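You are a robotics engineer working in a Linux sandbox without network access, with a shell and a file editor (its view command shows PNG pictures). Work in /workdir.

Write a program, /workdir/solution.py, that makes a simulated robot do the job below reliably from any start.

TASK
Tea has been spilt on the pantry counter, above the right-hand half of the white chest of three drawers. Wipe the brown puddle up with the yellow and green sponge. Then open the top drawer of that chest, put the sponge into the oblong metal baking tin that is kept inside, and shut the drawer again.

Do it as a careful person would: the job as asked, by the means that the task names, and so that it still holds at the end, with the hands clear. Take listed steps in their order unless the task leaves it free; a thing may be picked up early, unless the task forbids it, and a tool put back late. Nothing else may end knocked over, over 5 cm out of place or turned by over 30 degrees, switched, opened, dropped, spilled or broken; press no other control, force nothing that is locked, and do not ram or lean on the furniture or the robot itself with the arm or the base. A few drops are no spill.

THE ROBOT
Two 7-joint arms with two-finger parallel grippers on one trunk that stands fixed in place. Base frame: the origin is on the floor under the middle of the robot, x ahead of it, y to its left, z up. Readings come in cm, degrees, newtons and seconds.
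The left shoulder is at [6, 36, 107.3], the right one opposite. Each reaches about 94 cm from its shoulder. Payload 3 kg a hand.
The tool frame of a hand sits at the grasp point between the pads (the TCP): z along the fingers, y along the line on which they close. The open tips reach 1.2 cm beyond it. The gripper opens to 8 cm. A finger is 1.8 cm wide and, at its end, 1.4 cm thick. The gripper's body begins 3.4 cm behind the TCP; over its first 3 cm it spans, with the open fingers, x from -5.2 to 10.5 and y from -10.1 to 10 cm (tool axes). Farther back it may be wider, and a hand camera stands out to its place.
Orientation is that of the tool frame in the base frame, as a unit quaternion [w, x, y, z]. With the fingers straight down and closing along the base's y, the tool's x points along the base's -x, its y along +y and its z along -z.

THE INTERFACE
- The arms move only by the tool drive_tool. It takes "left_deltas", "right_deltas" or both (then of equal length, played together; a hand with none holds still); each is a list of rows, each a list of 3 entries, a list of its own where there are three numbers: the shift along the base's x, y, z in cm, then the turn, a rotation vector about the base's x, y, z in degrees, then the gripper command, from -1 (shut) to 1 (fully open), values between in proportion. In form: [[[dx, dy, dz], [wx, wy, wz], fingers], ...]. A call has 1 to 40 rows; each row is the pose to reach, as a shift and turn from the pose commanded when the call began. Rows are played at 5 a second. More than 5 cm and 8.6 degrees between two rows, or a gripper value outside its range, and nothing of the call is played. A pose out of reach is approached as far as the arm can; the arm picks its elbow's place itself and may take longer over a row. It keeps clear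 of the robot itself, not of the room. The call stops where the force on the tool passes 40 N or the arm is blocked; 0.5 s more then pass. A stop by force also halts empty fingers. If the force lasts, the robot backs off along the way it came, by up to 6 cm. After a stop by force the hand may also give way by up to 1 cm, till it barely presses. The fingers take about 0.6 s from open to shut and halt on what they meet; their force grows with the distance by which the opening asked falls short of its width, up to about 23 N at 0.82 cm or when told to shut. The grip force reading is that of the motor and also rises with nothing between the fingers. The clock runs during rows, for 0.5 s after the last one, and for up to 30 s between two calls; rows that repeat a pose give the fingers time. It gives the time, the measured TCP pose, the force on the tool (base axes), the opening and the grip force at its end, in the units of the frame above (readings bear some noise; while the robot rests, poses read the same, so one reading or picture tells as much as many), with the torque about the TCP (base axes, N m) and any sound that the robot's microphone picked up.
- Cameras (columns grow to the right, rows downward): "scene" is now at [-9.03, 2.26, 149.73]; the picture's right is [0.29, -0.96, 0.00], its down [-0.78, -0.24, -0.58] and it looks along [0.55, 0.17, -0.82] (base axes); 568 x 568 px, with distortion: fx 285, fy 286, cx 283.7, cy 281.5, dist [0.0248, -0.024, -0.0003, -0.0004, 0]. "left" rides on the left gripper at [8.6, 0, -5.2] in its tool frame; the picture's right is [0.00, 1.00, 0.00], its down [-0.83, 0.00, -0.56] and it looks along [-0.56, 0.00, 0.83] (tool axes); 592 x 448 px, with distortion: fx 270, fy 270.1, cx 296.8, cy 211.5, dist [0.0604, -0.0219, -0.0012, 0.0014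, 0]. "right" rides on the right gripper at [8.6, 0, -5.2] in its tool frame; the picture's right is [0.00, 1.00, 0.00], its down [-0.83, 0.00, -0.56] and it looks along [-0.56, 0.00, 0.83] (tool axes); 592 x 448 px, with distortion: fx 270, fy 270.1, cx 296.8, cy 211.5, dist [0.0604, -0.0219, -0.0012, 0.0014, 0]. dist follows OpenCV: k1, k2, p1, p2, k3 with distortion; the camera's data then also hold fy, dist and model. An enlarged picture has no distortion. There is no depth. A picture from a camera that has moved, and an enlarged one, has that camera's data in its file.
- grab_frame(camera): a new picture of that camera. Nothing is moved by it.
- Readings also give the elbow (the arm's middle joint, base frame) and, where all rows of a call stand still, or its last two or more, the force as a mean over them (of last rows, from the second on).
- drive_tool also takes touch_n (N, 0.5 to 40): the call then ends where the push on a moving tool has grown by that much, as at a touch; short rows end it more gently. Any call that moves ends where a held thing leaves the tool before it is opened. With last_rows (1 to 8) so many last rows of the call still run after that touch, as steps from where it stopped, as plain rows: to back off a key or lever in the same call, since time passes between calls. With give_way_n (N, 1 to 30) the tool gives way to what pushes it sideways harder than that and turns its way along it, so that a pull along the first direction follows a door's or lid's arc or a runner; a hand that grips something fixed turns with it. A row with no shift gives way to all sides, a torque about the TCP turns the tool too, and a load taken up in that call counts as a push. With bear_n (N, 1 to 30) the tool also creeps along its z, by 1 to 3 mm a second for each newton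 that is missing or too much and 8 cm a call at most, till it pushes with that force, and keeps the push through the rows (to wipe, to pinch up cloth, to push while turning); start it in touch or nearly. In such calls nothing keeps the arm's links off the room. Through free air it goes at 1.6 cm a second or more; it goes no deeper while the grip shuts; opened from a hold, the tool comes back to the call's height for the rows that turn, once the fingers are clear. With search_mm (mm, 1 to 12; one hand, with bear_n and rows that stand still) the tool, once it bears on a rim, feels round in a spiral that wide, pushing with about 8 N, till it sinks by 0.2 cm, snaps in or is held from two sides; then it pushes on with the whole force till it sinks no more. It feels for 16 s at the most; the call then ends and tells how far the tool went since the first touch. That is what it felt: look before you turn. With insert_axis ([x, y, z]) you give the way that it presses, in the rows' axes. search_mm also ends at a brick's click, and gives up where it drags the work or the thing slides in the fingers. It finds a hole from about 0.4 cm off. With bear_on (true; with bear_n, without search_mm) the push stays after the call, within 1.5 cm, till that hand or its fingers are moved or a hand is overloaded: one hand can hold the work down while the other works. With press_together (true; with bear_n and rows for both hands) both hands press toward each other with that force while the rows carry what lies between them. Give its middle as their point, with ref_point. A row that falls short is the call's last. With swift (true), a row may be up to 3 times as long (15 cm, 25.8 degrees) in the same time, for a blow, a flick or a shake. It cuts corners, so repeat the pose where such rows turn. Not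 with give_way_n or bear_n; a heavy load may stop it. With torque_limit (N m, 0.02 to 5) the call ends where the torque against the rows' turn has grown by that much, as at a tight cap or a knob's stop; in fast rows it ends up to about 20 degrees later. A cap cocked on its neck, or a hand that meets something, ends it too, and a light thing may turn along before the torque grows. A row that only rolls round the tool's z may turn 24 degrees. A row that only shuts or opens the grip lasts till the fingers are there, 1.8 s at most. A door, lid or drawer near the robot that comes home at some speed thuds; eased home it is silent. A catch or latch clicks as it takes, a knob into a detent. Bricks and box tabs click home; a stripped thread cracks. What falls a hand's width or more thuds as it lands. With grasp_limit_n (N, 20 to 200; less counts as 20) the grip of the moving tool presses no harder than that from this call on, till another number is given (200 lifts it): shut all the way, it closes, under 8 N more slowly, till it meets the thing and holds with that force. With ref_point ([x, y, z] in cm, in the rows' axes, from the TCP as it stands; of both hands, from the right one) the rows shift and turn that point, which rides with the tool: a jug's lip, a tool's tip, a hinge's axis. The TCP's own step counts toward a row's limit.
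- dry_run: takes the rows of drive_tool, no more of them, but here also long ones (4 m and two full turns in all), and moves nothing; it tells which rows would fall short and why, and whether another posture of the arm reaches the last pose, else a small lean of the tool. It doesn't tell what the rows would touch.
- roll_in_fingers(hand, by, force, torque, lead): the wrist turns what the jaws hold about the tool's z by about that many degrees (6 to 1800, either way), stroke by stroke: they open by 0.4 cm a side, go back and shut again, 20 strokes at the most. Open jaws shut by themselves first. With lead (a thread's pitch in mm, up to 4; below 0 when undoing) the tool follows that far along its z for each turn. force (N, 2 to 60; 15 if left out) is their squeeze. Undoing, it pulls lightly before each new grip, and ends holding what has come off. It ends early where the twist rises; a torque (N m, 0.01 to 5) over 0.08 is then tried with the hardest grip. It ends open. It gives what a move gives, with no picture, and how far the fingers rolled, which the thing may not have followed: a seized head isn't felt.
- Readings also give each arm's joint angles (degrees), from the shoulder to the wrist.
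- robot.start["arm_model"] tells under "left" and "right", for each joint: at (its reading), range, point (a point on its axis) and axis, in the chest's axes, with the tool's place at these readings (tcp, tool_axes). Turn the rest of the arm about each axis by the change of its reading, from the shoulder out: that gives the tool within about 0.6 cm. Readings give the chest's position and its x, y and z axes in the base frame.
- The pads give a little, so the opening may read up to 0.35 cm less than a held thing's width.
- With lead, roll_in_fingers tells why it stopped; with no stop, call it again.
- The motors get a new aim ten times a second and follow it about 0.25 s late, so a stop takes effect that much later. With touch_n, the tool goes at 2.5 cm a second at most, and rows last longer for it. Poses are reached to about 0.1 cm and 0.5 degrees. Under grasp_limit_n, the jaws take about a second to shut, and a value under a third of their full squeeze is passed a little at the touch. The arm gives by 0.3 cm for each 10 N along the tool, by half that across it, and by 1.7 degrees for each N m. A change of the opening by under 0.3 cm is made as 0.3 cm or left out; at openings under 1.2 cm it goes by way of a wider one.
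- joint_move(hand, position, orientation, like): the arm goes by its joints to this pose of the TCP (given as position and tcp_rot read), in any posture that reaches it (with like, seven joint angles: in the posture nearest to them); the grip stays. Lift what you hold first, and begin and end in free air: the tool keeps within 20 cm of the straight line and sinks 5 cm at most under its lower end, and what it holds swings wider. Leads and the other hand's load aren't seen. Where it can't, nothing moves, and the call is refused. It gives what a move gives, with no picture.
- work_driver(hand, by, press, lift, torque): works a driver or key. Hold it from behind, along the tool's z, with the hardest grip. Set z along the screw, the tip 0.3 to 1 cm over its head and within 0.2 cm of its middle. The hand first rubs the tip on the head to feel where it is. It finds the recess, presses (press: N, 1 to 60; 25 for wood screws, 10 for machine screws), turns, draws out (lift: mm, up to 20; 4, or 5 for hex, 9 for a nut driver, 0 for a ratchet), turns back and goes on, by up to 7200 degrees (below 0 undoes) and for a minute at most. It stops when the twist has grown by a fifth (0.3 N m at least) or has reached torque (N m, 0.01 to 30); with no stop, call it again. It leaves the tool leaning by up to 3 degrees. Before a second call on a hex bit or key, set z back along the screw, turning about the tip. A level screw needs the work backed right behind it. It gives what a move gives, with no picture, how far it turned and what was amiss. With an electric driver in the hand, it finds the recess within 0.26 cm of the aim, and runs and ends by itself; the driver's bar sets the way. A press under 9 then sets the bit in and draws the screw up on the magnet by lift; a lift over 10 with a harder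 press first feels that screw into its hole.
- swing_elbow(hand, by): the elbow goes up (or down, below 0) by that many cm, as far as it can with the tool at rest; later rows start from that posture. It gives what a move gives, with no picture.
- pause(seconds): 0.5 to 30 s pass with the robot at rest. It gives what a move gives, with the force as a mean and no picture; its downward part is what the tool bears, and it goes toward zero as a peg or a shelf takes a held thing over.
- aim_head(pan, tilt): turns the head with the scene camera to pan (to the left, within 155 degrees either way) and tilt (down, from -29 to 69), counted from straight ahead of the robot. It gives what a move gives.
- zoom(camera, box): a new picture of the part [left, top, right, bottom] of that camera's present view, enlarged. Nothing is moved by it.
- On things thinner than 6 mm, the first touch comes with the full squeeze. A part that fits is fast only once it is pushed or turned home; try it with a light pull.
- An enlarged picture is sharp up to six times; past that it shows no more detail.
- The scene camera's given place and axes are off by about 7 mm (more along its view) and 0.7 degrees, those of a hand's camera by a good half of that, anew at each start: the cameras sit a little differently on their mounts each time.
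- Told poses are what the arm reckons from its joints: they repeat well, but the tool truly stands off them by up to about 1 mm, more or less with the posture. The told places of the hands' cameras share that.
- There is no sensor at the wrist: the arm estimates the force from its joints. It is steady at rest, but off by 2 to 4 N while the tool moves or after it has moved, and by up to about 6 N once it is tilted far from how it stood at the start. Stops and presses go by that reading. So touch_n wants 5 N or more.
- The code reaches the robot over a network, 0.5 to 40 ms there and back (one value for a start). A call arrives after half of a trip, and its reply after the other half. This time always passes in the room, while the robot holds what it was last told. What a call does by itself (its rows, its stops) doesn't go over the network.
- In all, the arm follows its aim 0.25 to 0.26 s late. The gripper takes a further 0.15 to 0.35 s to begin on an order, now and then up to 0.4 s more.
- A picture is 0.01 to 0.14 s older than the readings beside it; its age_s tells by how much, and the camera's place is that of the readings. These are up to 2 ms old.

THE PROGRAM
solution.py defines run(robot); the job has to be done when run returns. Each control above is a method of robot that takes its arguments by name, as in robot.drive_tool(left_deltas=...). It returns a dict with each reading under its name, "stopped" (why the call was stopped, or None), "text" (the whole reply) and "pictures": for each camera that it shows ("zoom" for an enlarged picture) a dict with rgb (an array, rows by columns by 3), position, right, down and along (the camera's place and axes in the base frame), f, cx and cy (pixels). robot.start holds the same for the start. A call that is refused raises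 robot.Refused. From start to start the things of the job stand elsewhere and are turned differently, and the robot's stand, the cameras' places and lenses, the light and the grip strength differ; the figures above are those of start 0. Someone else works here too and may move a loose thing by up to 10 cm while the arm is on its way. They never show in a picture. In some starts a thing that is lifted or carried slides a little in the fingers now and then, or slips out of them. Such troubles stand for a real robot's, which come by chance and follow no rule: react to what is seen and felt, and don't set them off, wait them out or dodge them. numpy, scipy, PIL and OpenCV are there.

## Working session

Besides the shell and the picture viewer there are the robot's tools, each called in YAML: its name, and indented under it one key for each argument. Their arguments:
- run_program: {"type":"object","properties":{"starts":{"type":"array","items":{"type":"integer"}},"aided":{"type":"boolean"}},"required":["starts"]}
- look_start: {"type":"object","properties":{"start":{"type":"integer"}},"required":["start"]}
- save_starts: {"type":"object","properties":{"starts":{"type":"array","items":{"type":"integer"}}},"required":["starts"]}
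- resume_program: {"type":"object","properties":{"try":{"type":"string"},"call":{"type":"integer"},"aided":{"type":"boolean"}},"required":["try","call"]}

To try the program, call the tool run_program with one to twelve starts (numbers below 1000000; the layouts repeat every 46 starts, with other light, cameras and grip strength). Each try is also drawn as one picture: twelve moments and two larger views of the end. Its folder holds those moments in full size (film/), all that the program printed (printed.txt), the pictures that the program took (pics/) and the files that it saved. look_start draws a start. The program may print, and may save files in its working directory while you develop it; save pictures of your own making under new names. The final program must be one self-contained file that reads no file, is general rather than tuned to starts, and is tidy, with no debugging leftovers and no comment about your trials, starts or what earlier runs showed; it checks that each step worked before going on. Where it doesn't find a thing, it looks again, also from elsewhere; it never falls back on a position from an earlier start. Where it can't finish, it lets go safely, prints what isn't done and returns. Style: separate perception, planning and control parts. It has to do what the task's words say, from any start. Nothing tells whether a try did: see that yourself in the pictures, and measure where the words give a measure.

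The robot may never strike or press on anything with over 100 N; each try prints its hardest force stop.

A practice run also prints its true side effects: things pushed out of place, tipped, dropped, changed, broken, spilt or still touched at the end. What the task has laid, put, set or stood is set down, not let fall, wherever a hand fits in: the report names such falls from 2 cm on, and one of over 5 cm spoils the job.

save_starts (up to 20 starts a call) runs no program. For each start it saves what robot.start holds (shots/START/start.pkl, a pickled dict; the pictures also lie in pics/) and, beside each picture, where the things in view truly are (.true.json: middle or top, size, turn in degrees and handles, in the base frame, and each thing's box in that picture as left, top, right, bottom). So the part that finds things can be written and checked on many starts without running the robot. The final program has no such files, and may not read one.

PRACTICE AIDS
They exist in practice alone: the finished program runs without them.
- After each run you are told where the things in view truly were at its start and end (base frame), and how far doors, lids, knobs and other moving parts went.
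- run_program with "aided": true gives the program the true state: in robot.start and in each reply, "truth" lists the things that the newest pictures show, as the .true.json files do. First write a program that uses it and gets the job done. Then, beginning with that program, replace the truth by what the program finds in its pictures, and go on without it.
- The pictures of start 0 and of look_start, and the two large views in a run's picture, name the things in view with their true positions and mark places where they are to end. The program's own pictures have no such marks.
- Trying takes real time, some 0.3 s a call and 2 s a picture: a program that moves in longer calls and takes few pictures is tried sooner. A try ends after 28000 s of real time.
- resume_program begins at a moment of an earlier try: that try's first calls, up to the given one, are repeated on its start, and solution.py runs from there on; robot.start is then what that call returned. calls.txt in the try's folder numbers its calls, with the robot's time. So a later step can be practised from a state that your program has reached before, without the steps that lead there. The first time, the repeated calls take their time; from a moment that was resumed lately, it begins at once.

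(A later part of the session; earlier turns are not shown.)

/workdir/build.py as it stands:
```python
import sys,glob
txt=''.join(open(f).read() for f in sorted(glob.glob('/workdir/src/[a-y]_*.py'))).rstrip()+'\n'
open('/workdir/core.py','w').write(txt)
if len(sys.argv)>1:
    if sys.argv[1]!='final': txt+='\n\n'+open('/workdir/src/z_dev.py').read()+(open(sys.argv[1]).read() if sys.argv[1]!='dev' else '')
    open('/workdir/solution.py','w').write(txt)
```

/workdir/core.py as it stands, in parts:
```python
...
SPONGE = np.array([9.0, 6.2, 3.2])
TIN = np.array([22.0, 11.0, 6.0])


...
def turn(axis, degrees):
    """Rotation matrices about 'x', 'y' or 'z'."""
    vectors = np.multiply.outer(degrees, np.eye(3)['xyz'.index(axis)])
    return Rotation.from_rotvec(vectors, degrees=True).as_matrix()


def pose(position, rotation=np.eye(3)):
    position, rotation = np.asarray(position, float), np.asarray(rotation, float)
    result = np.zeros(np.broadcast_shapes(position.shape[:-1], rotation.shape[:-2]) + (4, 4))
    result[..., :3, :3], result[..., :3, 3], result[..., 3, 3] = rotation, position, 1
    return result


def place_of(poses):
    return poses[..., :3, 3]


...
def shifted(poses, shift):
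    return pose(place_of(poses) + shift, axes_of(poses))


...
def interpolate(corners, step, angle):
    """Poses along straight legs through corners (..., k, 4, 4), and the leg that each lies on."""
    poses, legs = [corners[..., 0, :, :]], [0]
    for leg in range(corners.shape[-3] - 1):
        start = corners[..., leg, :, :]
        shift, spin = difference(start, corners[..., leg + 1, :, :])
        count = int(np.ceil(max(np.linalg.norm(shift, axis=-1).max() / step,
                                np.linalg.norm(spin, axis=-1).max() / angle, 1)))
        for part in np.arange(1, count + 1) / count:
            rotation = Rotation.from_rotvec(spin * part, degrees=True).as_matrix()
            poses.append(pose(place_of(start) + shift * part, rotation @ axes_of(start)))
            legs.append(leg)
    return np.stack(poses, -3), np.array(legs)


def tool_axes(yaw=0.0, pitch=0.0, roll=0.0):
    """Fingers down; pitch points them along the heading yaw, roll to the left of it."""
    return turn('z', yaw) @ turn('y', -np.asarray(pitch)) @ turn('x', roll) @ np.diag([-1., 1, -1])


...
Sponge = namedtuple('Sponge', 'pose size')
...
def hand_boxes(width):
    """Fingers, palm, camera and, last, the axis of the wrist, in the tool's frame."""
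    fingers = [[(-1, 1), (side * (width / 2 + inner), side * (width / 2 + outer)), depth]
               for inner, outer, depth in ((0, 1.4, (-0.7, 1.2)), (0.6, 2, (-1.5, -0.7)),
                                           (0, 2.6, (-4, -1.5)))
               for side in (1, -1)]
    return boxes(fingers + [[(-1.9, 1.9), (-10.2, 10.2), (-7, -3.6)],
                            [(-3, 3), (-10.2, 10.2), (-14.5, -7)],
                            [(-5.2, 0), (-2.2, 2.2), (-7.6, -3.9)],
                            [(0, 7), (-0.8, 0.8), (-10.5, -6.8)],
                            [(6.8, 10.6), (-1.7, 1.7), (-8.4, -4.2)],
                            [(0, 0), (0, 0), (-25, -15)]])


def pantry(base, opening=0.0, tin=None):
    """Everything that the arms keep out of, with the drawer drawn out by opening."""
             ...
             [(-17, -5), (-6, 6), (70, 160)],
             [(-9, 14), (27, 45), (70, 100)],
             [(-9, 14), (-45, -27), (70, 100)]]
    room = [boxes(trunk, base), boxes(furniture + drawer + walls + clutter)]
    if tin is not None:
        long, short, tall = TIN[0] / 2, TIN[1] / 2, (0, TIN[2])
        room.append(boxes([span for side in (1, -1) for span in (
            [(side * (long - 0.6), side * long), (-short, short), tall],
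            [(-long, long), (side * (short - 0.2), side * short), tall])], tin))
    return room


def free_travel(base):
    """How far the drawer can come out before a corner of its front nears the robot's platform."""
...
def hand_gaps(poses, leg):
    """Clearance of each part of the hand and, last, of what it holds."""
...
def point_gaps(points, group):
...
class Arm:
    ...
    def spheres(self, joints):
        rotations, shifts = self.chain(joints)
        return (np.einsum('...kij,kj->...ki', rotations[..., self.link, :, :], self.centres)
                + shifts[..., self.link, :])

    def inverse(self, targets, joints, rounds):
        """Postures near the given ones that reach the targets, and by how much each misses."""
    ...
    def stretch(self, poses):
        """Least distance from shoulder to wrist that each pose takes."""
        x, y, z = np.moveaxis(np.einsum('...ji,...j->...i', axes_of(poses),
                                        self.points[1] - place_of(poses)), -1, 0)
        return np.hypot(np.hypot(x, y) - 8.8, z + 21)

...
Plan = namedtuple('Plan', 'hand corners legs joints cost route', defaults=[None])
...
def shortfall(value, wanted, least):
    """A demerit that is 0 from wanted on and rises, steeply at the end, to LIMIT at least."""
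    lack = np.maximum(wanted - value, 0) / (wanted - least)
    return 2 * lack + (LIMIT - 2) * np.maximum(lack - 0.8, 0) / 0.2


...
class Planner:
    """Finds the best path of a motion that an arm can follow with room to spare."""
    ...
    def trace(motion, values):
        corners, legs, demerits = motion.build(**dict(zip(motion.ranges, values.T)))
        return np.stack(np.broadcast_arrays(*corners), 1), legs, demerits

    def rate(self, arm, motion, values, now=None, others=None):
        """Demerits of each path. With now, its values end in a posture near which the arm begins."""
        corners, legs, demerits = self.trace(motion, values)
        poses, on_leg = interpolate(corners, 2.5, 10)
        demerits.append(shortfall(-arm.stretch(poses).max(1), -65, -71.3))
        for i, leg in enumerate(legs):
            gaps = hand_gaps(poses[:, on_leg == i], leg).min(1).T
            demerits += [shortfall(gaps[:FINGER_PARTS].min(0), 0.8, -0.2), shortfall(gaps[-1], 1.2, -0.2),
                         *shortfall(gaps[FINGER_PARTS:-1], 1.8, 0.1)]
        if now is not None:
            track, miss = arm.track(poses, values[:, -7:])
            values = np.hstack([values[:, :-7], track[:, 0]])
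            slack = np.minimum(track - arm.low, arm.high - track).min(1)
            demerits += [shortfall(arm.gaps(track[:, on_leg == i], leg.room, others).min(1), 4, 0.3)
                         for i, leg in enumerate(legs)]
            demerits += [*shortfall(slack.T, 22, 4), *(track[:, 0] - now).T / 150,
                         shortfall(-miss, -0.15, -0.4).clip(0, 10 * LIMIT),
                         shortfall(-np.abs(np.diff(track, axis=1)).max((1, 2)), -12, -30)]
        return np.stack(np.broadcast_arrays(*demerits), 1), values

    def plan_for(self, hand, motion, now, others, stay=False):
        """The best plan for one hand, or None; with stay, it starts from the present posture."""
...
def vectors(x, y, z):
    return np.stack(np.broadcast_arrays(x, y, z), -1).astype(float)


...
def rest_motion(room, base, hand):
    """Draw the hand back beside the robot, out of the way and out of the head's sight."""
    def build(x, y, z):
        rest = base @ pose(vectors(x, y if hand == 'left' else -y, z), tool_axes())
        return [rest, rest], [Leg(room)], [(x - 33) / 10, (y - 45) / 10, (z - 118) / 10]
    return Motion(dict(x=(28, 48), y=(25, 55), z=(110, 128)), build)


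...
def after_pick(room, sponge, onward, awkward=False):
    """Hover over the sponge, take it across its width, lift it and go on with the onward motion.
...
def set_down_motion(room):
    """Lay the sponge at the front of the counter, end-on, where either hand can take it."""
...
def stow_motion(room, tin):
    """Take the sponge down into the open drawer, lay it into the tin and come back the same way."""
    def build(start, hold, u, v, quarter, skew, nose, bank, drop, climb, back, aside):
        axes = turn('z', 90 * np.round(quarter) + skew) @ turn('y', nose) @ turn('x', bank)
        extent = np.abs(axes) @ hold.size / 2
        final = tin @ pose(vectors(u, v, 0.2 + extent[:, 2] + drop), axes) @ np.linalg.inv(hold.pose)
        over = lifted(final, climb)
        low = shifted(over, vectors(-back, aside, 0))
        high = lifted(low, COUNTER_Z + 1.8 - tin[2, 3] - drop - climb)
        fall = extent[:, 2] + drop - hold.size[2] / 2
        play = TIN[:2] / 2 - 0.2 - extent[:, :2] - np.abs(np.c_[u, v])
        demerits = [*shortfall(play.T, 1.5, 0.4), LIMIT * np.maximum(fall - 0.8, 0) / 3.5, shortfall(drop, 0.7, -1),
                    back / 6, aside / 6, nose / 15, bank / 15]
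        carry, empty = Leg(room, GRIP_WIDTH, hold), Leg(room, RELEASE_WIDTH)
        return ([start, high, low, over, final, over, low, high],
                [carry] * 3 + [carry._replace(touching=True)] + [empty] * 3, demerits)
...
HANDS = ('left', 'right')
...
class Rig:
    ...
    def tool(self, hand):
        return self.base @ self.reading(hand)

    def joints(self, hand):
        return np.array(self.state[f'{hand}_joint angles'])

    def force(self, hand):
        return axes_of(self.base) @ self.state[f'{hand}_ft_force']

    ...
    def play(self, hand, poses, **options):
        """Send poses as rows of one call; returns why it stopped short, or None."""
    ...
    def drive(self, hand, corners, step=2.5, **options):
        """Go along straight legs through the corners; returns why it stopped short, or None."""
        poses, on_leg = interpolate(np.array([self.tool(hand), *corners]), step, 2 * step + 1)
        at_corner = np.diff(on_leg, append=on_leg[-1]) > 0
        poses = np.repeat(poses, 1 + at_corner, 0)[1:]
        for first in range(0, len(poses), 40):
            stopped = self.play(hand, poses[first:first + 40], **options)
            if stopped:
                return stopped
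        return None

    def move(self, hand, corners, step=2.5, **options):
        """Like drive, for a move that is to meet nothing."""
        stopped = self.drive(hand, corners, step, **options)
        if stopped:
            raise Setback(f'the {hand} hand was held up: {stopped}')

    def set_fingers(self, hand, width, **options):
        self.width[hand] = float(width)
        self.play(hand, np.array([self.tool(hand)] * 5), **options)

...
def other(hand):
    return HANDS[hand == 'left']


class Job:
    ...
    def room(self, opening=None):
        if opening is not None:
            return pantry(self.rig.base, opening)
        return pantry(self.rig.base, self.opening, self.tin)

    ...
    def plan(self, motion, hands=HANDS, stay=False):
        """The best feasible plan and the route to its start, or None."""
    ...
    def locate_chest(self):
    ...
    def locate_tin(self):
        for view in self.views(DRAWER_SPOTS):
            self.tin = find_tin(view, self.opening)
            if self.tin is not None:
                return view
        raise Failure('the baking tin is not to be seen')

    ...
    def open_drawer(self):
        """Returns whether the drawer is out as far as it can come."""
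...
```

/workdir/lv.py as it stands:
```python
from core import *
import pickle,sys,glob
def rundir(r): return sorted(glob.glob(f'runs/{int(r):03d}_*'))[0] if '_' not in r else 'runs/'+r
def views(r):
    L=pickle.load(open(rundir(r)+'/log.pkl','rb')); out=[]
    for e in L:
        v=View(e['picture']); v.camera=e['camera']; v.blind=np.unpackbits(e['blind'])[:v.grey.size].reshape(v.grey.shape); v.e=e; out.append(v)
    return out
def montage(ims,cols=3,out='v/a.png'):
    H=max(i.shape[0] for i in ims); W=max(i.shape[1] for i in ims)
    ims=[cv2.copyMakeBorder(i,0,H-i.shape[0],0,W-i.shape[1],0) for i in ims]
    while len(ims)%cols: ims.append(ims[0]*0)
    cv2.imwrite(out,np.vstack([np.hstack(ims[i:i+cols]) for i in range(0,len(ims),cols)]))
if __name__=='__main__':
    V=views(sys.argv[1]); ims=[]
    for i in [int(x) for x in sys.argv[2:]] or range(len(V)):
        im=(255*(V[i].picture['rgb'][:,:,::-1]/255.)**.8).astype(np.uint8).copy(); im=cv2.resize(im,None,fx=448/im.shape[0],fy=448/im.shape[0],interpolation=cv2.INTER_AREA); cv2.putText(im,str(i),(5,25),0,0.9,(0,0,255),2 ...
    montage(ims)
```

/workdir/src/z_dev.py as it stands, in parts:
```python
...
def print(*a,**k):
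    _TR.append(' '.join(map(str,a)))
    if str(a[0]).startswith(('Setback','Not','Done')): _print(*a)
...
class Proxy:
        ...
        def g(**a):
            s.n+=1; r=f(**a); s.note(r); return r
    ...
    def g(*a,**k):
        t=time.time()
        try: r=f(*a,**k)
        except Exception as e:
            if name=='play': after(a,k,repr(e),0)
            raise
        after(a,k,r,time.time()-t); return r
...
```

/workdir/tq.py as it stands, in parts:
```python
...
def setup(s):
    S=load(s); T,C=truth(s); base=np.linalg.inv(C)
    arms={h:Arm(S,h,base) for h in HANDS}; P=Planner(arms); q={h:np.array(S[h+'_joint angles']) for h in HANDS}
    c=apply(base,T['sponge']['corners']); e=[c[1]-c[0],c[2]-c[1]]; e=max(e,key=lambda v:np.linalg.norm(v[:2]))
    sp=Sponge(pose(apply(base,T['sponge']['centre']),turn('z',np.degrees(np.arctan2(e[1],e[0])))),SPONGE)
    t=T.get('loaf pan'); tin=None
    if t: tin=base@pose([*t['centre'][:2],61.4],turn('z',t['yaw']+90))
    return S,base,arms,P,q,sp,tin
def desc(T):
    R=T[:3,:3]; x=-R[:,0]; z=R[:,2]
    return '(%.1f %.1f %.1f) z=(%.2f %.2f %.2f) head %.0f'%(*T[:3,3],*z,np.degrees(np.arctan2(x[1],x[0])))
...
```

```bash
cd /workdir && export OMP_NUM_THREADS=1; for s in 4 6; do sed -n '/  tin/,/shut_drawer/p' runs/017_start$s/trace.txt | sed 's/ q\[[^]]*\]//' | grep -v follow | tail -22 | cut -c1-150; done; python3 - <<'E'
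from lv import *
ims=[]
for r in '017_start4','017_start6':
    V=views(r); I=[i for i,v in enumerate(V) if v.e['caller']=='stow']
    for i in I[2:]: ims.append((255*(V[i].picture['rgb'][:,:,::-1]/255.)**.6).astype(np.uint8))
montage(ims)
E
```

```text
  match 0.74
  #80 173s r (6.9 -6.5 90.2|0.37 0.01 -0.93|0) w3.2/9.3 F[-1, 2, 3]  
  #80 173s r (6.9 -6.5 90.2|0.37 0.01 -0.93|0) w3.2/9.3 F[-1, 2, 3]  
  #81 175s r (6.8 -6.4 94.8|0.36 0.01 -0.93|-0) w3.2/8.9 F[-2, 1, -2]  
  view 19 #82 right take_sponge
  #83 177s r (-3.5 -21.1 92.4|0.32 0.00 -0.95|-1) w3.2/8.6 F[0, 1, 1]  
  view 20 #84 right stow
  #85 180s r (-3.4 -21.3 71.7|0.33 0.00 -0.95|-1) w3.2/8.6 F[0, 1, 1]  
  view 21 #86 right stow
  #87 181s r (0.6 -21.1 71.6|0.32 -0.00 -0.95|-1) w3.2/8.6 F[-2, 1, -1]  
  view 22 #88 right stow
  #89 185s r (0.7 -21.1 65.5|0.33 -0.01 -0.95|-1) w3.2/8.4 F[-2, 2, 2] {'touch_n': 6} 
  view 23 #90 right stow
  #91 192s r (0.7 -21.1 65.5|0.33 -0.00 -0.95|-1) w5.5/0.1 F[-1, 2, 3]  
  #92 194s r (0.6 -21.3 71.6|0.32 0.00 -0.95|-1) w5.5/0.0 F[-1, 3, -2]  
  view 24 #93 right stow
  #94 197s r (-3.4 -21.1 92.4|0.32 0.00 -0.95|-1) w7.0/0.1 F[-1, 2, 0]  
plan right views 0.1 in 0s (-14.7 -20.0 96.2|-0.07 -0.00 -1.00|0) (-14.7 -20.0 96.2|-0.07 -0.00 -1.00|0)
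  #96 200s r (-14.8 -20.0 96.2|-0.07 0.01 -1.00|0) w8.0/0.0 F[0, 1, 1]  
  view 25 #97 right views
  tin (-1.50 -17.90 61.40 yaw 152.8)
plan right shut_drawer 1.2 in 1s (-23.7 -6.1 79.9|0.56 0.01 -0.83|1) (-23.7 -6.1 75.9|0.56 0.01 -0.83|1) (-21.2 -6.1 75.9|0.56 0.01 -0.83|1) (-10.8 -6
  view 14 #71 right take_sponge
  match 0.87
  #72 158s r (6.7 -6.8 90.2|0.35 0.01 -0.94|-4) w3.2/10.1 F[1, -1, 2]  
  #73 159s r (6.9 -6.9 93.8|0.35 -0.00 -0.94|-5) w3.1/9.7 F[1, -2, -2]  
  view 15 #74 right take_sponge
  #75 161s r (-4.5 -22.5 93.6|0.16 -0.17 -0.97|0) w3.1/9.2 F[0, 0, -1]  
  view 16 #76 right stow
  #77 164s r (-4.6 -22.7 74.9|0.16 -0.18 -0.97|0) w3.1/9.5 F[2, -1, 0]  
  view 17 #78 right stow
  #79 165s r (-4.5 -23.2 74.7|0.16 -0.18 -0.97|0) w3.1/9.3 F[2, -2, 0]  
  view 18 #80 right stow
  #81 170s r (-4.4 -23.2 65.9|0.16 -0.18 -0.97|0) w3.1/9.3 F[0, -2, -1] {'touch_n': 6} 
  view 19 #82 right stow
  #83 176s r (-4.4 -23.2 65.9|0.16 -0.18 -0.97|-0) w6.0/0.1 F[0, -2, -2]  
  #84 178s r (-4.4 -23.2 74.7|0.16 -0.18 -0.97|-0) w6.0/0.0 F[0, -2, -3]  
  view 20 #85 right stow
  #86 181s r (-4.5 -22.6 93.6|0.17 -0.18 -0.97|0) w7.0/0.1 F[0, -1, -2]  
plan right views 0.0 in 0s (-14.7 -20.0 96.2|-0.07 0.00 -1.00|-0) (-14.7 -20.0 96.2|-0.07 0.00 -1.00|-0)
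  #88 185s r (-14.7 -20.0 96.2|-0.07 0.00 -1.00|-0) w7.9/0.0 F[1, -1, 0]  
  view 21 #89 right views
  tin (-10.00 -20.70 61.40 yaw 52.8)
plan right shut_drawer 1.3 in 2s (-30.2 -6.1 79.8|0.57 0.01 -0.82|1) (-30.2 -6.1 75.8|0.57 0.01 -0.82|1) (-27.7 -6.1 75.8|0.57 0.01 -0.82|1) (-10.8 -6
```

View /workdir/v/a.png

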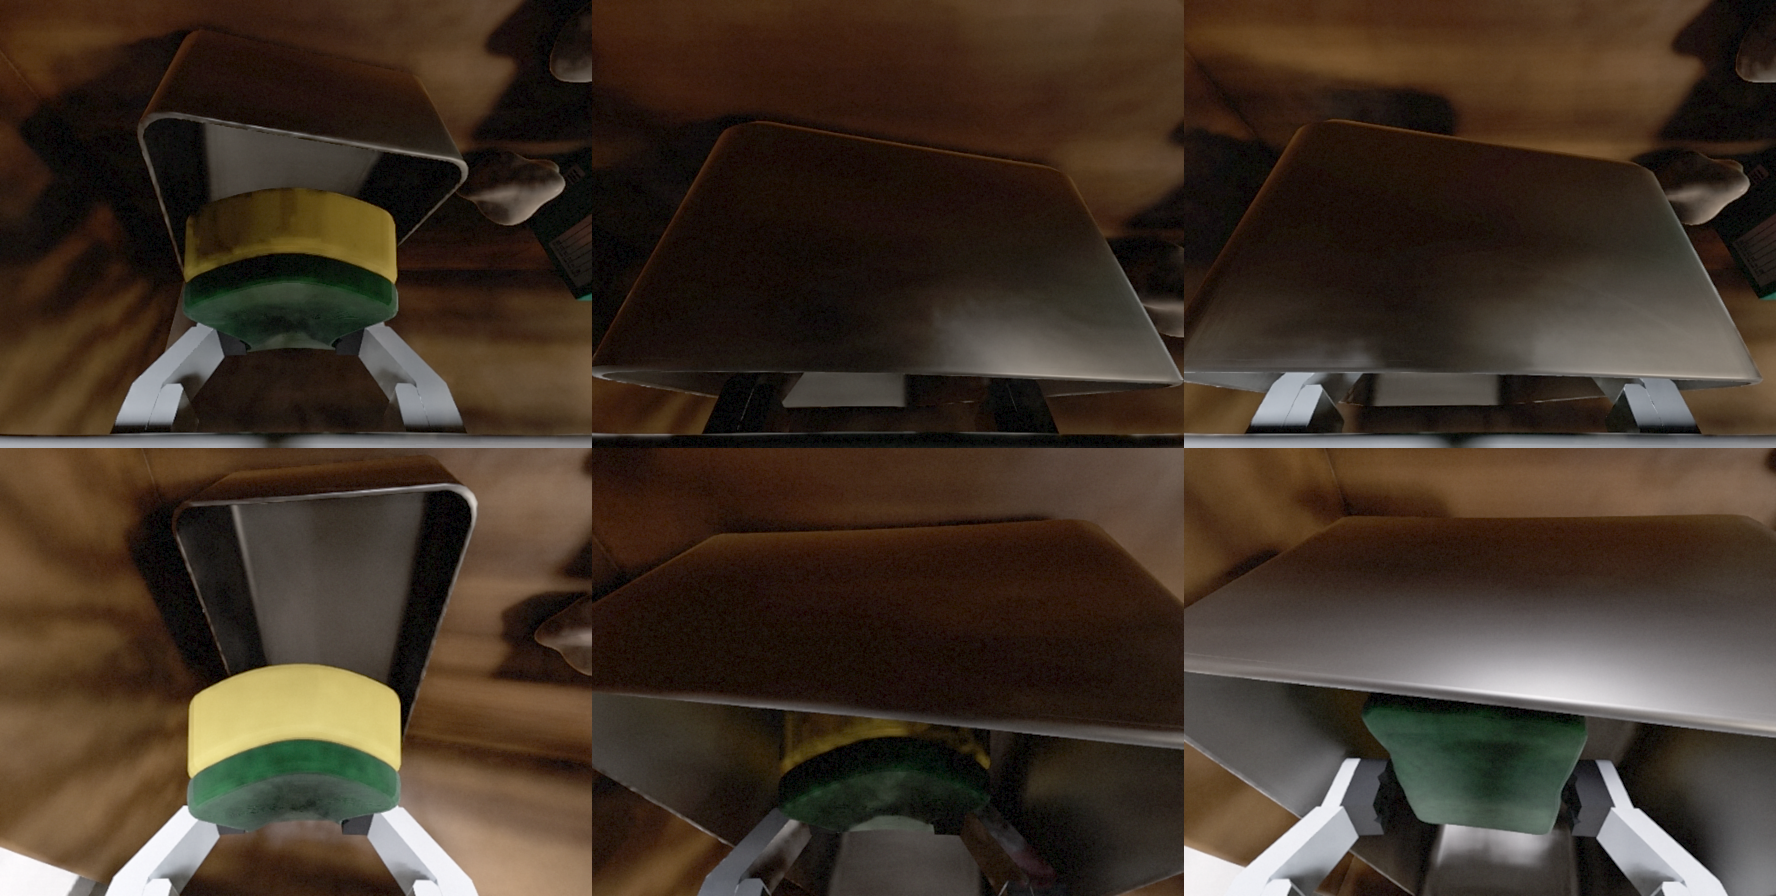

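```bash
cd /workdir && cat > x3.py <<'E'
def experiment(robot):
    job=Job(robot); job.locate_chest(); rig=job.rig
    job.open_drawer(); job.locate_tin(); h=job.busy
    yaw=np.degrees(np.arctan2(job.tin[1,0],job.tin[0,0])); yaw=(yaw+90)%180-90
    c=place_of(job.tin)+turn('z',yaw)@[-6,0,0]
    rig.width[h]=4
    P=lambda z:pose([c[0],c[1],z],tool_axes(yaw))
    rig.move(h,[P(96),P(70)],touch_n=8)
    for z in 68.2,67.8,67.4,67.0,66.5,66.0,65.5,64.8:
        rig.move(h,[P(z)],.5); rig.set_fingers(h,8); print('Done',z,rig.tool(h)[2,3].round(2),rig.state[h+'_gripper_width'],rig.force(h).round(1)); rig.set_fingers(h,4)
    rig.move(h,[P(96)])
E
python3 build.py x3.py
```

```text
(no output)
```

run_program:
  starts: [6]
  aided: true

```text
start 6: the program ran to its end; ended at 78 s after 32 calls; force stops 0; side effects: chest drawer3 is still touched; spare sponge was laid on the spill, not wiped over it; picture: runs/018_start6/film.png
truly, at the start (base frame, cm): sponge middle [72.8, 15.9, 89.1]; top pantry drawer middle [74.5, 25.3, 67.0], slid to 0.0 (shut 0.0, open 29.6); loaf pan middle [100.2, 17.8, 64.4], turned -41.0 degrees; black tea box middle [57.9, 41.7, 90.3], turned -130.0 degrees; chai tea box middle [51.2, 48.4, 90.3], turned -136.0 degrees; wooden tray middle [63.1, 44.0, 90.4], turned -135.0 degrees; lemon tea box middle [65.5, 49.3, 90.3], turned -133.0 degrees; mint tea box middle [58.8, 56.0, 90.3], turned -139.0 degrees; kettle switch middle [82.8, 27.2, 91.3], turned to 0.0 degrees (shut 0.0, open 14.0); microwave door middle [84.4, -48.3, 98.7], turned to 0.0 degrees (shut 0.0, open 95.0); kettle plug middle [91.9, 48.1, 103.0], turned -45.0 degrees
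truly, at the end (base frame, cm): sponge middle [72.8, 15.9, 89.1]; top pantry drawer middle [53.9, 4.7, 67.0], slid to 29.11 (shut 0.0, open 29.6); loaf pan middle [79.6, -2.9, 64.4], turned -41.0 degrees; garlic bulb middle [66.5, 5.3, 62.9], turned -48.0 degrees; garlic bulb middle [60.9, -0.6, 62.8], turned -33.0 degrees; garlic bulb middle [58.4, -7.2, 62.5], turned -56.0 degrees; peppermint box middle [56.9, 6.5, 64.9], turned -48.0 degrees; peppermint box middle [62.3, 11.8, 64.9], turned -45.0 degrees; peppermint box middle [51.1, 1.2, 64.9], turned -45.0 degrees; chai tea box middle [51.2, 48.4, 90.3], turned -136.0 degrees; rooibos box middle [49.8, 13.0, 64.9], turned -46.0 degrees; rooibos box middle [55.3, 18.7, 64.9], turned -42.0 degrees; black tea box middle [57.9, 41.7, 90.3], turned -130.0 degrees; rooibos box middle [44.7, 7.6, 64.9], turned -44.0 degrees; toaster cancel button middle [102.5, -21.7, 91.3], slid to -0.0 (shut 0.0, open 0.2); toaster browning dial middle [99.8, -27.1, 91.3], turned to 100.0 degrees (shut 0.0, open 250.0)
truly, parts that move: top pantry drawer slides from 0 (shut) to 296 (open) mm: 0 at the start, 0 to 291.1 on the way, 291.1 at the end; kettle switch turns from 0 (shut) to 14 (open) degrees: 0 at the start, 0 to 0 on the way, 0 at the end; microwave door turns from 0 (shut) to 95 (open) degrees: 0 at the start, 0 to 0 on the way, 0 at the end; microwave timer dial turns from 0 (shut) to 180 (open) degrees: 0 at the start, 0 to 0 on the way, 0 at the end; microwave stop button slides from 0 (shut) to 3 (open) mm: -0 at the start, -0 to -0 on the way, -0 at the end; microwave start button slides from 0 (shut) to 3 (open) mm: -0 at the start, -0 to -0 on the way, -0 at the end; kettle lid turns from 0 (shut) to 82 (open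) degrees: -0 at the start, -0 to -0 on the way, -0 at the end; rice cooker cook button slides from 0 (shut) to 3 (open) mm: -0 at the start, -0 to -0 on the way, -0 at the end
l last):
  File "solution.py", line 1375, in run
    try: globals().get('experiment',_run)(Proxy(robot))
         ~~~~~~~~~~~~~~~~~~~~~~~~~~~~~~~~^^^^^^^^^^^^^^
  File "solution.py", line 1385, in experiment
    rig.move(h,[P(96),P(70)],touch_n=8)
    ~~~~~~~~^^^^^^^^^^^^^^^^^^^^^^^^^^^
  File "solution.py", line 969, in move
    raise Setback(f'the {hand} hand was held up: {stopped}')
<run_path>.Setback: the right hand was held up: stopped in row 16 (right hand): the force on the tool changed by as much as was asked; the commanded pose now lies on the row's line, as far along as the tool got
```

```bash
cd /workdir && tail -22 runs/018_start6/trace.txt | head -8 | cut -c1-200; sed -i 's/\[-6,0,0\]/[-6.5,0,0]/; s/tool_axes(yaw))/tool_axes(yaw,3))/; s/rig.move(h,\[P(96),P(70)\],touch_n=8)/rig.move(h,[P(96),P(80)]); rig.move(h,[P(70)],1,touch_n=12)/' x3.py
```

```text
  #22 50s r (-28.4 -20.6 69.9|0.97 0.06 -0.22|-87) w1.0/43.6 F[16, -9, -9] q[-9, 51, 10, 126, 130, 69, -93] {'touch_n': 10} 
  #23 53s r (-28.3 -20.5 70.0|0.98 0.05 -0.22|-87) w2.2/0.1 F[1, 0, -2] q[-9, 52, 10, 126, 130, 70, -93]  
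  #24 54s r (-32.7 -20.3 71.0|0.97 0.06 -0.23|-87) w2.2/0.0 F[5, 0, 1] q[-12, 48, 9, 133, 127, 72, -93]  
plan right views 1.0 in 0s (-14.7 -20.1 96.2|-0.06 -0.00 -1.00|1) (-14.7 -20.1 96.2|-0.06 -0.00 -1.00|1)
  #28 follow right [[47, 23, -34, 131, 26, 69, -69], [60, 37, -46, 94, 27, 65, -39]]
  #29 63s r (-14.7 -20.1 96.2|-0.06 -0.00 -1.00|1) w8.0/0.1 F[2, -1, -1] q[58, 35, -43, 94, 24, 64, -38]  
  view 3 #30 right views
  opening 29.00000000000003
```

```bash
cd /workdir && grep -A4 '  tin' runs/018_start6/trace.txt | cut -c1-200
```

```text
  tin (-0.40 -23.30 61.40 yaw 4.0)
  #32 78s r (-6.4 -23.7 73.0|-0.00 -0.01 -1.00|4) w4.0/0.2 F[-1, 1, 3] q[41, 70, -29, 64, 34, 53, -40] {'touch_n': 8} stopped in row 16 (right hand): the force on the tool changed by as mu
Traceback (most recent call last):
  File "solution.py", line 1375, in run
    try: globals().get('experiment',_run)(Proxy(robot))
```

```bash
cd /workdir && sed -i 's/\[-6.5,0,0\]/[-6.5,1.2,0]/; s/tool_axes(yaw,3))/tool_axes(yaw))/' x3.py && python3 build.py x3.py
```

```text
(no output)
```

run_program:
  starts: [6]

```text
start 6: the program ran to its end; ended at 116 s after 58 calls; force stops 3, the hardest at 40 N; side effects: spare sponge was laid on the spill, not wiped over it; picture: runs/019_start6/film.png
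truly, at the start (base frame, cm): sponge middle [72.8, 15.9, 89.1]; top pantry drawer middle [74.5, 25.3, 67.0], slid to 0.0 (shut 0.0, open 29.6); loaf pan middle [100.2, 17.8, 64.4], turned -41.0 degrees; black tea box middle [57.9, 41.7, 90.3], turned -130.0 degrees; chai tea box middle [51.2, 48.4, 90.3], turned -136.0 degrees; wooden tray middle [63.1, 44.0, 90.4], turned -135.0 degrees; lemon tea box middle [65.5, 49.3, 90.3], turned -133.0 degrees; mint tea box middle [58.8, 56.0, 90.3], turned -139.0 degrees; kettle switch middle [82.8, 27.2, 91.3], turned to 0.0 degrees (shut 0.0, open 14.0); microwave door middle [84.4, -48.3, 98.7], turned to 0.0 degrees (shut 0.0, open 95.0); kettle plug middle [91.9, 48.1, 103.0], turned -45.0 degrees
truly, at the end (base frame, cm): sponge middle [72.8, 15.9, 89.1]; top pantry drawer middle [53.9, 4.6, 67.0], slid to 29.18 (shut 0.0, open 29.6); loaf pan middle [78.7, -2.1, 64.4], turned -41.0 degrees; chai tea box middle [51.2, 48.4, 90.3], turned -136.0 degrees; toaster cancel button middle [102.5, -21.7, 91.3], slid to -0.0 (shut 0.0, open 0.2); kettle middle [91.3, 22.0, 98.9], turned -135.0 degrees; black tea box middle [57.9, 41.7, 90.3], turned -130.0 degrees; kettle switch middle [82.8, 27.2, 91.3], turned to 0.0 degrees (shut 0.0, open 14.0); garlic bulb middle [66.4, 5.3, 62.9], turned -48.0 degrees; garlic bulb middle [60.8, -0.6, 62.8], turned -34.0 degrees; garlic bulb middle [58.4, -7.2, 62.5], turned -56.0 degrees; kettle base middle [93.5, 24.3, 88.6], turned -135.0 degrees; peppermint box middle [56.9, 6.4, 64.9], turned -48.0 degrees; peppermint box middle [62.3, 11.8, 64.9], turned -45.0 degrees; kettle lid middle [93.3, 24.0, 109.0], turned to -0.0 degrees (shut 0.0, open 82.0); mint tea box middle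 [58.8, 56.0, 90.3], turned -139.0 degrees
truly, parts that move: top pantry drawer slides from 0 (shut) to 296 (open) mm: 0 at the start, 0 to 292.3 on the way, 291.8 at the end; kettle switch turns from 0 (shut) to 14 (open) degrees: 0 at the start, 0 to 0 on the way, 0 at the end; microwave door turns from 0 (shut) to 95 (open) degrees: 0 at the start, 0 to 0 on the way, 0 at the end; microwave timer dial turns from 0 (shut) to 180 (open) degrees: 0 at the start, 0 to 0 on the way, 0 at the end; microwave stop button slides from 0 (shut) to 3 (open) mm: -0 at the start, -0 to -0 on the way, -0 at the end; microwave start button slides from 0 (shut) to 3 (open) mm: -0 at the start, -0 to -0 on the way, -0 at the end; kettle lid turns from 0 (shut) to 82 (open) degrees: -0 at the start, -0 to -0 on the way, -0 at the end; rice cooker cook button slides from 0 (shut) to 3 (open) mm: -0 at the start, -0 to -0 on the way, -0 at the end
Done 68.2 68.27 7.7 [ 2.3 -1.  -0.3]
Done 67.8 67.79 7.66 [ 0.8 -0.1 -1.2]
Done 67.4 67.44 7.66 [ 0.5 -1.9 -1. ]
Done 67.0 67.04 7.66 [ 1.  -2.  -0.6]
Done 66.5 66.9 7.66 [-0.8 -0.4  0.6]
Done 66.0 66.92 7.66 [ 0.5 -2.5  6.7]
Done 65.5 66.54 6.79 [ 2.1 -3.4  0.5]
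Done 64.8 64.83 5.35 [ 1.1 -0.7 -1.6]
```

```bash
cd /workdir && grep -A34 '  tin' runs/019_start6/trace.txt | sed 's/ q\[[^]]*\]//' | tail -18| cut -c1-170
```

```text
Done 67.0 67.04 7.66 [ 1.  -2.  -0.6]
  #45 91s r (-6.9 -22.6 67.0|-0.00 0.00 -1.00|4) w4.0/0.0 F[1, -2, 0]  
  #46 92s r (-6.9 -22.5 66.5|-0.00 -0.00 -1.00|4) w4.0/0.0 F[0, 0, 0]  
  #47 93s r (-6.8 -22.5 66.9|0.00 -0.00 -1.00|4) w7.7/0.1 F[-1, 0, 1]  stopped in row 2 (right hand): the force on the tool passed its limit 
Done 66.5 66.9 7.66 [-0.8 -0.4  0.6]
  #48 95s r (-6.8 -22.5 66.9|0.00 -0.00 -1.00|4) w4.0/0.0 F[0, 0, -1]  
  #49 96s r (-6.8 -22.6 66.0|0.00 -0.00 -1.00|4) w4.0/0.0 F[0, 0, -1]  
  #50 97s r (-6.5 -22.7 66.9|0.01 -0.00 -1.00|4) w7.7/0.1 F[1, -2, 7]  stopped in row 1 (right hand): the force on the tool passed its limit 
Done 66.0 66.92 7.66 [ 0.5 -2.5  6.7]
  #51 99s r (-6.6 -22.6 66.5|0.01 -0.00 -1.00|4) w4.0/0.1 F[0, -1, 0]  
  #52 100s r (-6.8 -22.5 65.5|0.00 -0.00 -1.00|4) w4.0/0.0 F[0, -3, -1]  
  #53 101s r (-6.5 -22.6 66.5|0.01 -0.00 -1.00|4) w6.8/0.0 F[2, -3, 0]  stopped in row 1 (right hand): the force on the tool passed its limit 
Done 65.5 66.54 6.79 [ 2.1 -3.4  0.5]
  #54 103s r (-6.6 -22.6 66.3|0.01 -0.00 -1.00|4) w4.0/0.1 F[1, -2, -1]  
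  #55 104s r (-6.9 -22.6 64.8|0.00 0.00 -1.00|4) w4.0/0.2 F[1, -1, -1]  
  #56 111s r (-6.8 -22.6 64.8|0.00 0.00 -1.00|4) w5.3/0.0 F[1, -1, -2]  
Done 64.8 64.83 5.35 [ 1.1 -0.7 -1.6]
  #57 112s r (-6.8 -22.6 64.8|0.00 0.01 -1.00|4) w4.0/0.1 F[1, -1, -1]  
```

```bash
cd /workdir && export OMP_NUM_THREADS=1; python3 - <<'E'
p='src/d_model.py'; s=open(p).read()
s=s.replace("""((0, 1.4, (-0.7, 1.2)), (0.6, 2, (-1.5, -0.7)),
                                           (0, 2.6, (-4, -1.5)))""","""((0, 1.4, (-0.4, 1.2)), (0, 2.1, (-1.2, -0.4)),
                                           (0, 2.6, (-4, -1.2)))""")
s=s.replace("(side * (short - 0.2), side * short)","(side * (short - TIN_WALL), side * short)")
open(p,'w').write(s)
p='src/a_head.py'; s=open(p).read()
s=s.replace("TIN = np.array([22.0, 11.0, 6.0])\n","TIN, TIN_WALL = np.array([22.0, 11.0, 6.0]), 0.3\n")
open(p,'w').write(s)
p='src/e_search.py'; s=open(p).read()
s=s.replace("""        poses, on_leg = interpolate(corners, 2.5, 10)
""","""        poses, ends = interpolate(corners, 2.5, 10)
        spans = [slice(first, last + 1) for first, last in zip(ends, ends[1:])]
""")
s=s.replace("""        for i, leg in enumerate(legs):
            gaps = hand_gaps(poses[:, on_leg == i], leg)""","""        for span, leg in zip(spans, legs):
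            gaps = hand_gaps(poses[:, span], leg)""")
s=s.replace("track[:, on_leg == i], leg.room, others).min(1), 4, 0.3)\n                         for i, leg in enumerate(legs)]","track[:, span], leg.room, others).min(1), 4, 0.3)\n                         for span, leg in zip(spans, legs)]")
s=s.replace("0.8, -0.2), shortfall(gaps[-1]","0.8, -0.1), shortfall(gaps[-1]")
open(p,'w').write(s)
p='src/a_head.py'; s=open(p).read()
s=s.replace("and the leg that each lies on.","and the indices of those at corners.")
s=s.replace("poses, legs = [corners[..., 0, :, :]], [0]","poses, ends = [corners[..., 0, :, :]], [0]")
s=s.replace("            legs.append(leg)\n    return np.stack(poses, -3), np.array(legs)","        ends.append(len(poses) - 1)\n    return np.stack(poses, -3), ends")
open(p,'w').write(s)
p='src/g_control.py'; s=open(p).read()
s=s.replace("""        poses, on_leg = interpolate(np.array([self.tool(hand), *corners]), step, 2 * step + 1)
        at_corner = np.diff(on_leg, append=on_leg[-1]) > 0
        poses = np.repeat(poses, 1 + at_corner, 0)[1:]
""","""        poses, ends = interpolate(np.array([self.tool(hand), *corners]), step, 2 * step + 1)
        poses = poses[sorted([*range(1, len(poses)), *ends[1:-1]])]
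""")
open(p,'w').write(s)
p='src/f_motions.py'; s=open(p).read()
s=s.replace("vectors(u, v, 0.2 + extent[:, 2] + drop)","vectors(u, v, 0.4 + extent[:, 2] + drop)").replace("TIN[:2] / 2 - 0.2 - extent","TIN[:2] / 2 - TIN_WALL - extent")
s=s.replace("shortfall(play.T, 1.5, 0.4)","shortfall(play.T, 1.4, 0.35)")
open(p,'w').write(s)
E
cat > diag.py <<'E'
from tq import *
import core
last={}
_rate=Planner.rate
def rate(self,arm,motion,values,now=None,others=None):
    r=_rate(self,arm,motion,values,now,others); last.update(d=r[0],v=r[1],m=motion); return r
Planner.rate=rate
def forced(P,h,m,q,o):
    p=P.plan_for(h,m,q,o); c,legs,_=P.trace(m,last['v'])
    print('   ',{k:round(float(x),1) for k,x in zip(m.ranges,last['v'][0])},'feasible' if p else 'INFEASIBLE')
    return Plan(h,c[0],legs,last['v'][0,-7:],(last['d']**2).sum())
def diag(arm,plan,others):
    poses,ends=interpolate(plan.corners,1.0,4); q=plan.joints[None]; Q=[]
    for p in poses:
        q,_=arm.inverse(p[None],q,10); Q.append(q[0])
    Q=np.array(Q)
    for i,leg in enumerate(plan.legs):
        m=slice(ends[i],ends[i+1]+1); g=hand_gaps(poses[m][None],leg)[0].min(0)
        c=arm.spheres(Q[m]); sg=np.min([point_gaps(c,gr)-arm.radii for gr in leg.room[1:]],0).min(0)[2:15]
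        print('    leg',i,desc(plan.corners[i+1]),'fing %.1f'%g[:6].min(),'hand',' '.join('%.1f'%x for x in g[6:12]),'load %.1f'%g[-1],'arm %.1f(%d)'%(arm.gaps(Q[m],leg.room,others).min(),sg.argmin()+2),'slack %.0f(j%d)'%(np.minimum(Q[m]-arm.low,arm.high-Q[m]).min(),np.minimum(Q[m]-arm.low,arm.high-Q[m]).min(0).argmin()+1),'str %.1f'%arm.stretch(poses[m]).max())
if __name__=='__main__':
  what=sys.argv[1]; s=int(sys.argv[2]); S,base,arms,P,q,sp,tin=setup(s); W=free_travel(base); room=pantry(base)
  for h in HANDS: q[h]=P.plan_for(h,rest_motion(room,base,h),q[h],arms[other[h]].spheres(q[other[h]])).joints
  tin=shifted(tin,[-W,0,0]); r=pantry(base,W,tin)
  if what=='stow': m=after_pick(r,Sponge(pose([8,-6.5,89.1]),SPONGE),stow_motion(r,tin)); print('tin',desc(tin@pose([0,0,0],tool_axes())))
  if what=='fetch': m=after_pick(room,sp,set_down_motion(room),True)
  for h in sys.argv[3:]:
    o=arms[other[h]].spheres(q[other[h]]); t=time.time(); p=forced(P,h,m,q[h],o)
    print(h,'%.1f in %.0fs'%(p.cost,time.time()-t),p.joints.round(),'fall %.1f'%((p.corners[6]@p.legs[1].hold.pose[0])[2,3]-63.4)); diag(arms[h],p._replace(corners=p.corners[:8],legs=p.legs[:7]),o)
E
python3 build.py; python3 diag.py fetch 7 left right
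```

```text
    {'end': 0.9, 'lean': 40.0, 'cant': 4.4, 'along': -3.3, 'depth': 0.8, 'rise': 3.4, 'via_n': 7.7, 'via_l': -10.2, 'n': 8.9, 'l': -5.8, 'yaw': -10.1} INFEASIBLE
left 236.7 in 3s [-84. -51. 100. 132.  28.  25.  45.] fall 32.7
    leg 0 (8.7 -1.0 89.9) z=(0.64 0.03 -0.76) head -4 fing -0.3 hand 1.4 4.8 2.9 4.7 2.2 3.2 load inf arm 9.0(14) slack 42(j4) str 43.3
    leg 1 (8.7 -1.0 93.2) z=(0.64 0.03 -0.76) head -4 fing 0.6 hand 1.4 4.8 2.9 4.7 2.2 3.2 load 1.3 arm 10.1(14) slack 42(j4) str 43.3
    leg 2 (4.4 -10.2 93.2) z=(0.64 0.03 -0.76) head -4 fing 1.2 hand 3.9 7.3 4.2 7.1 4.7 3.2 load 1.5 arm 9.9(14) slack 40(j2) str 50.4
    leg 3 (5.6 -5.3 91.9) z=(0.63 -0.11 -0.77) head -10 fing 2.8 hand 3.5 6.9 7.3 8.0 5.4 3.2 load 1.3 arm 9.8(12) slack 40(j2) str 50.4
    leg 4 (5.6 -5.3 89.9) z=(0.63 -0.11 -0.77) head -10 fing 0.8 hand 2.4 5.4 5.4 6.5 4.5 3.2 load 1.5 arm 10.1(12) slack 43(j4) str 43.8
    leg 5 (5.6 -5.3 96.9) z=(0.63 -0.11 -0.77) head -10 fing 0.8 hand 2.4 5.4 5.4 6.5 4.5 3.2 load inf arm 8.4(12) slack 43(j4) str 43.8
    {'end': 0.3, 'lean': 40.0, 'cant': 4.6, 'along': -3.3, 'depth': 0.8, 'rise': 5.4, 'via_n': 5.7, 'via_l': -13.4, 'n': 8.0, 'l': -7.5, 'yaw': -1.3} INFEASIBLE
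right 238.3 in 2s [47. 47.  1. 80. -1. 13.  6.] fall 32.7
    leg 0 (8.7 -1.0 89.9) z=(0.64 0.03 -0.76) head -4 fing -0.3 hand 1.4 4.8 2.9 4.7 2.2 3.2 load inf arm 12.9(14) slack 41(j6) str 64.7
    leg 1 (8.7 -1.0 95.2) z=(0.64 0.03 -0.76) head -4 fing 0.6 hand 1.4 4.8 2.9 4.7 2.2 3.2 load 1.3 arm 12.9(14) slack 41(j6) str 64.7
    leg 2 (2.4 -13.4 95.2) z=(0.64 0.03 -0.76) head -4 fing 1.8 hand 5.5 8.0 5.8 8.0 6.2 3.2 load 1.5 arm 16.7(14) slack 38(j6) str 64.3
    leg 3 (4.7 -7.4 91.9) z=(0.64 -0.01 -0.77) head -1 fing 2.8 hand 5.1 8.0 7.3 8.0 6.2 3.2 load 1.3 arm 16.8(14) slack 37(j6) str 60.5
    leg 4 (4.7 -7.4 89.9) z=(0.64 -0.01 -0.77) head -1 fing 0.8 hand 3.9 7.0 5.3 7.3 5.8 3.2 load 1.5 arm 15.0(14) slack 35(j6) str 60.7
    leg 5 (4.7 -7.4 96.9) z=(0.64 -0.01 -0.77) head -1 fing 0.8 hand 3.9 7.0 5.3 7.3 5.8 3.2 load inf arm 15.0(14) slack 35(j6) str 60.7
```

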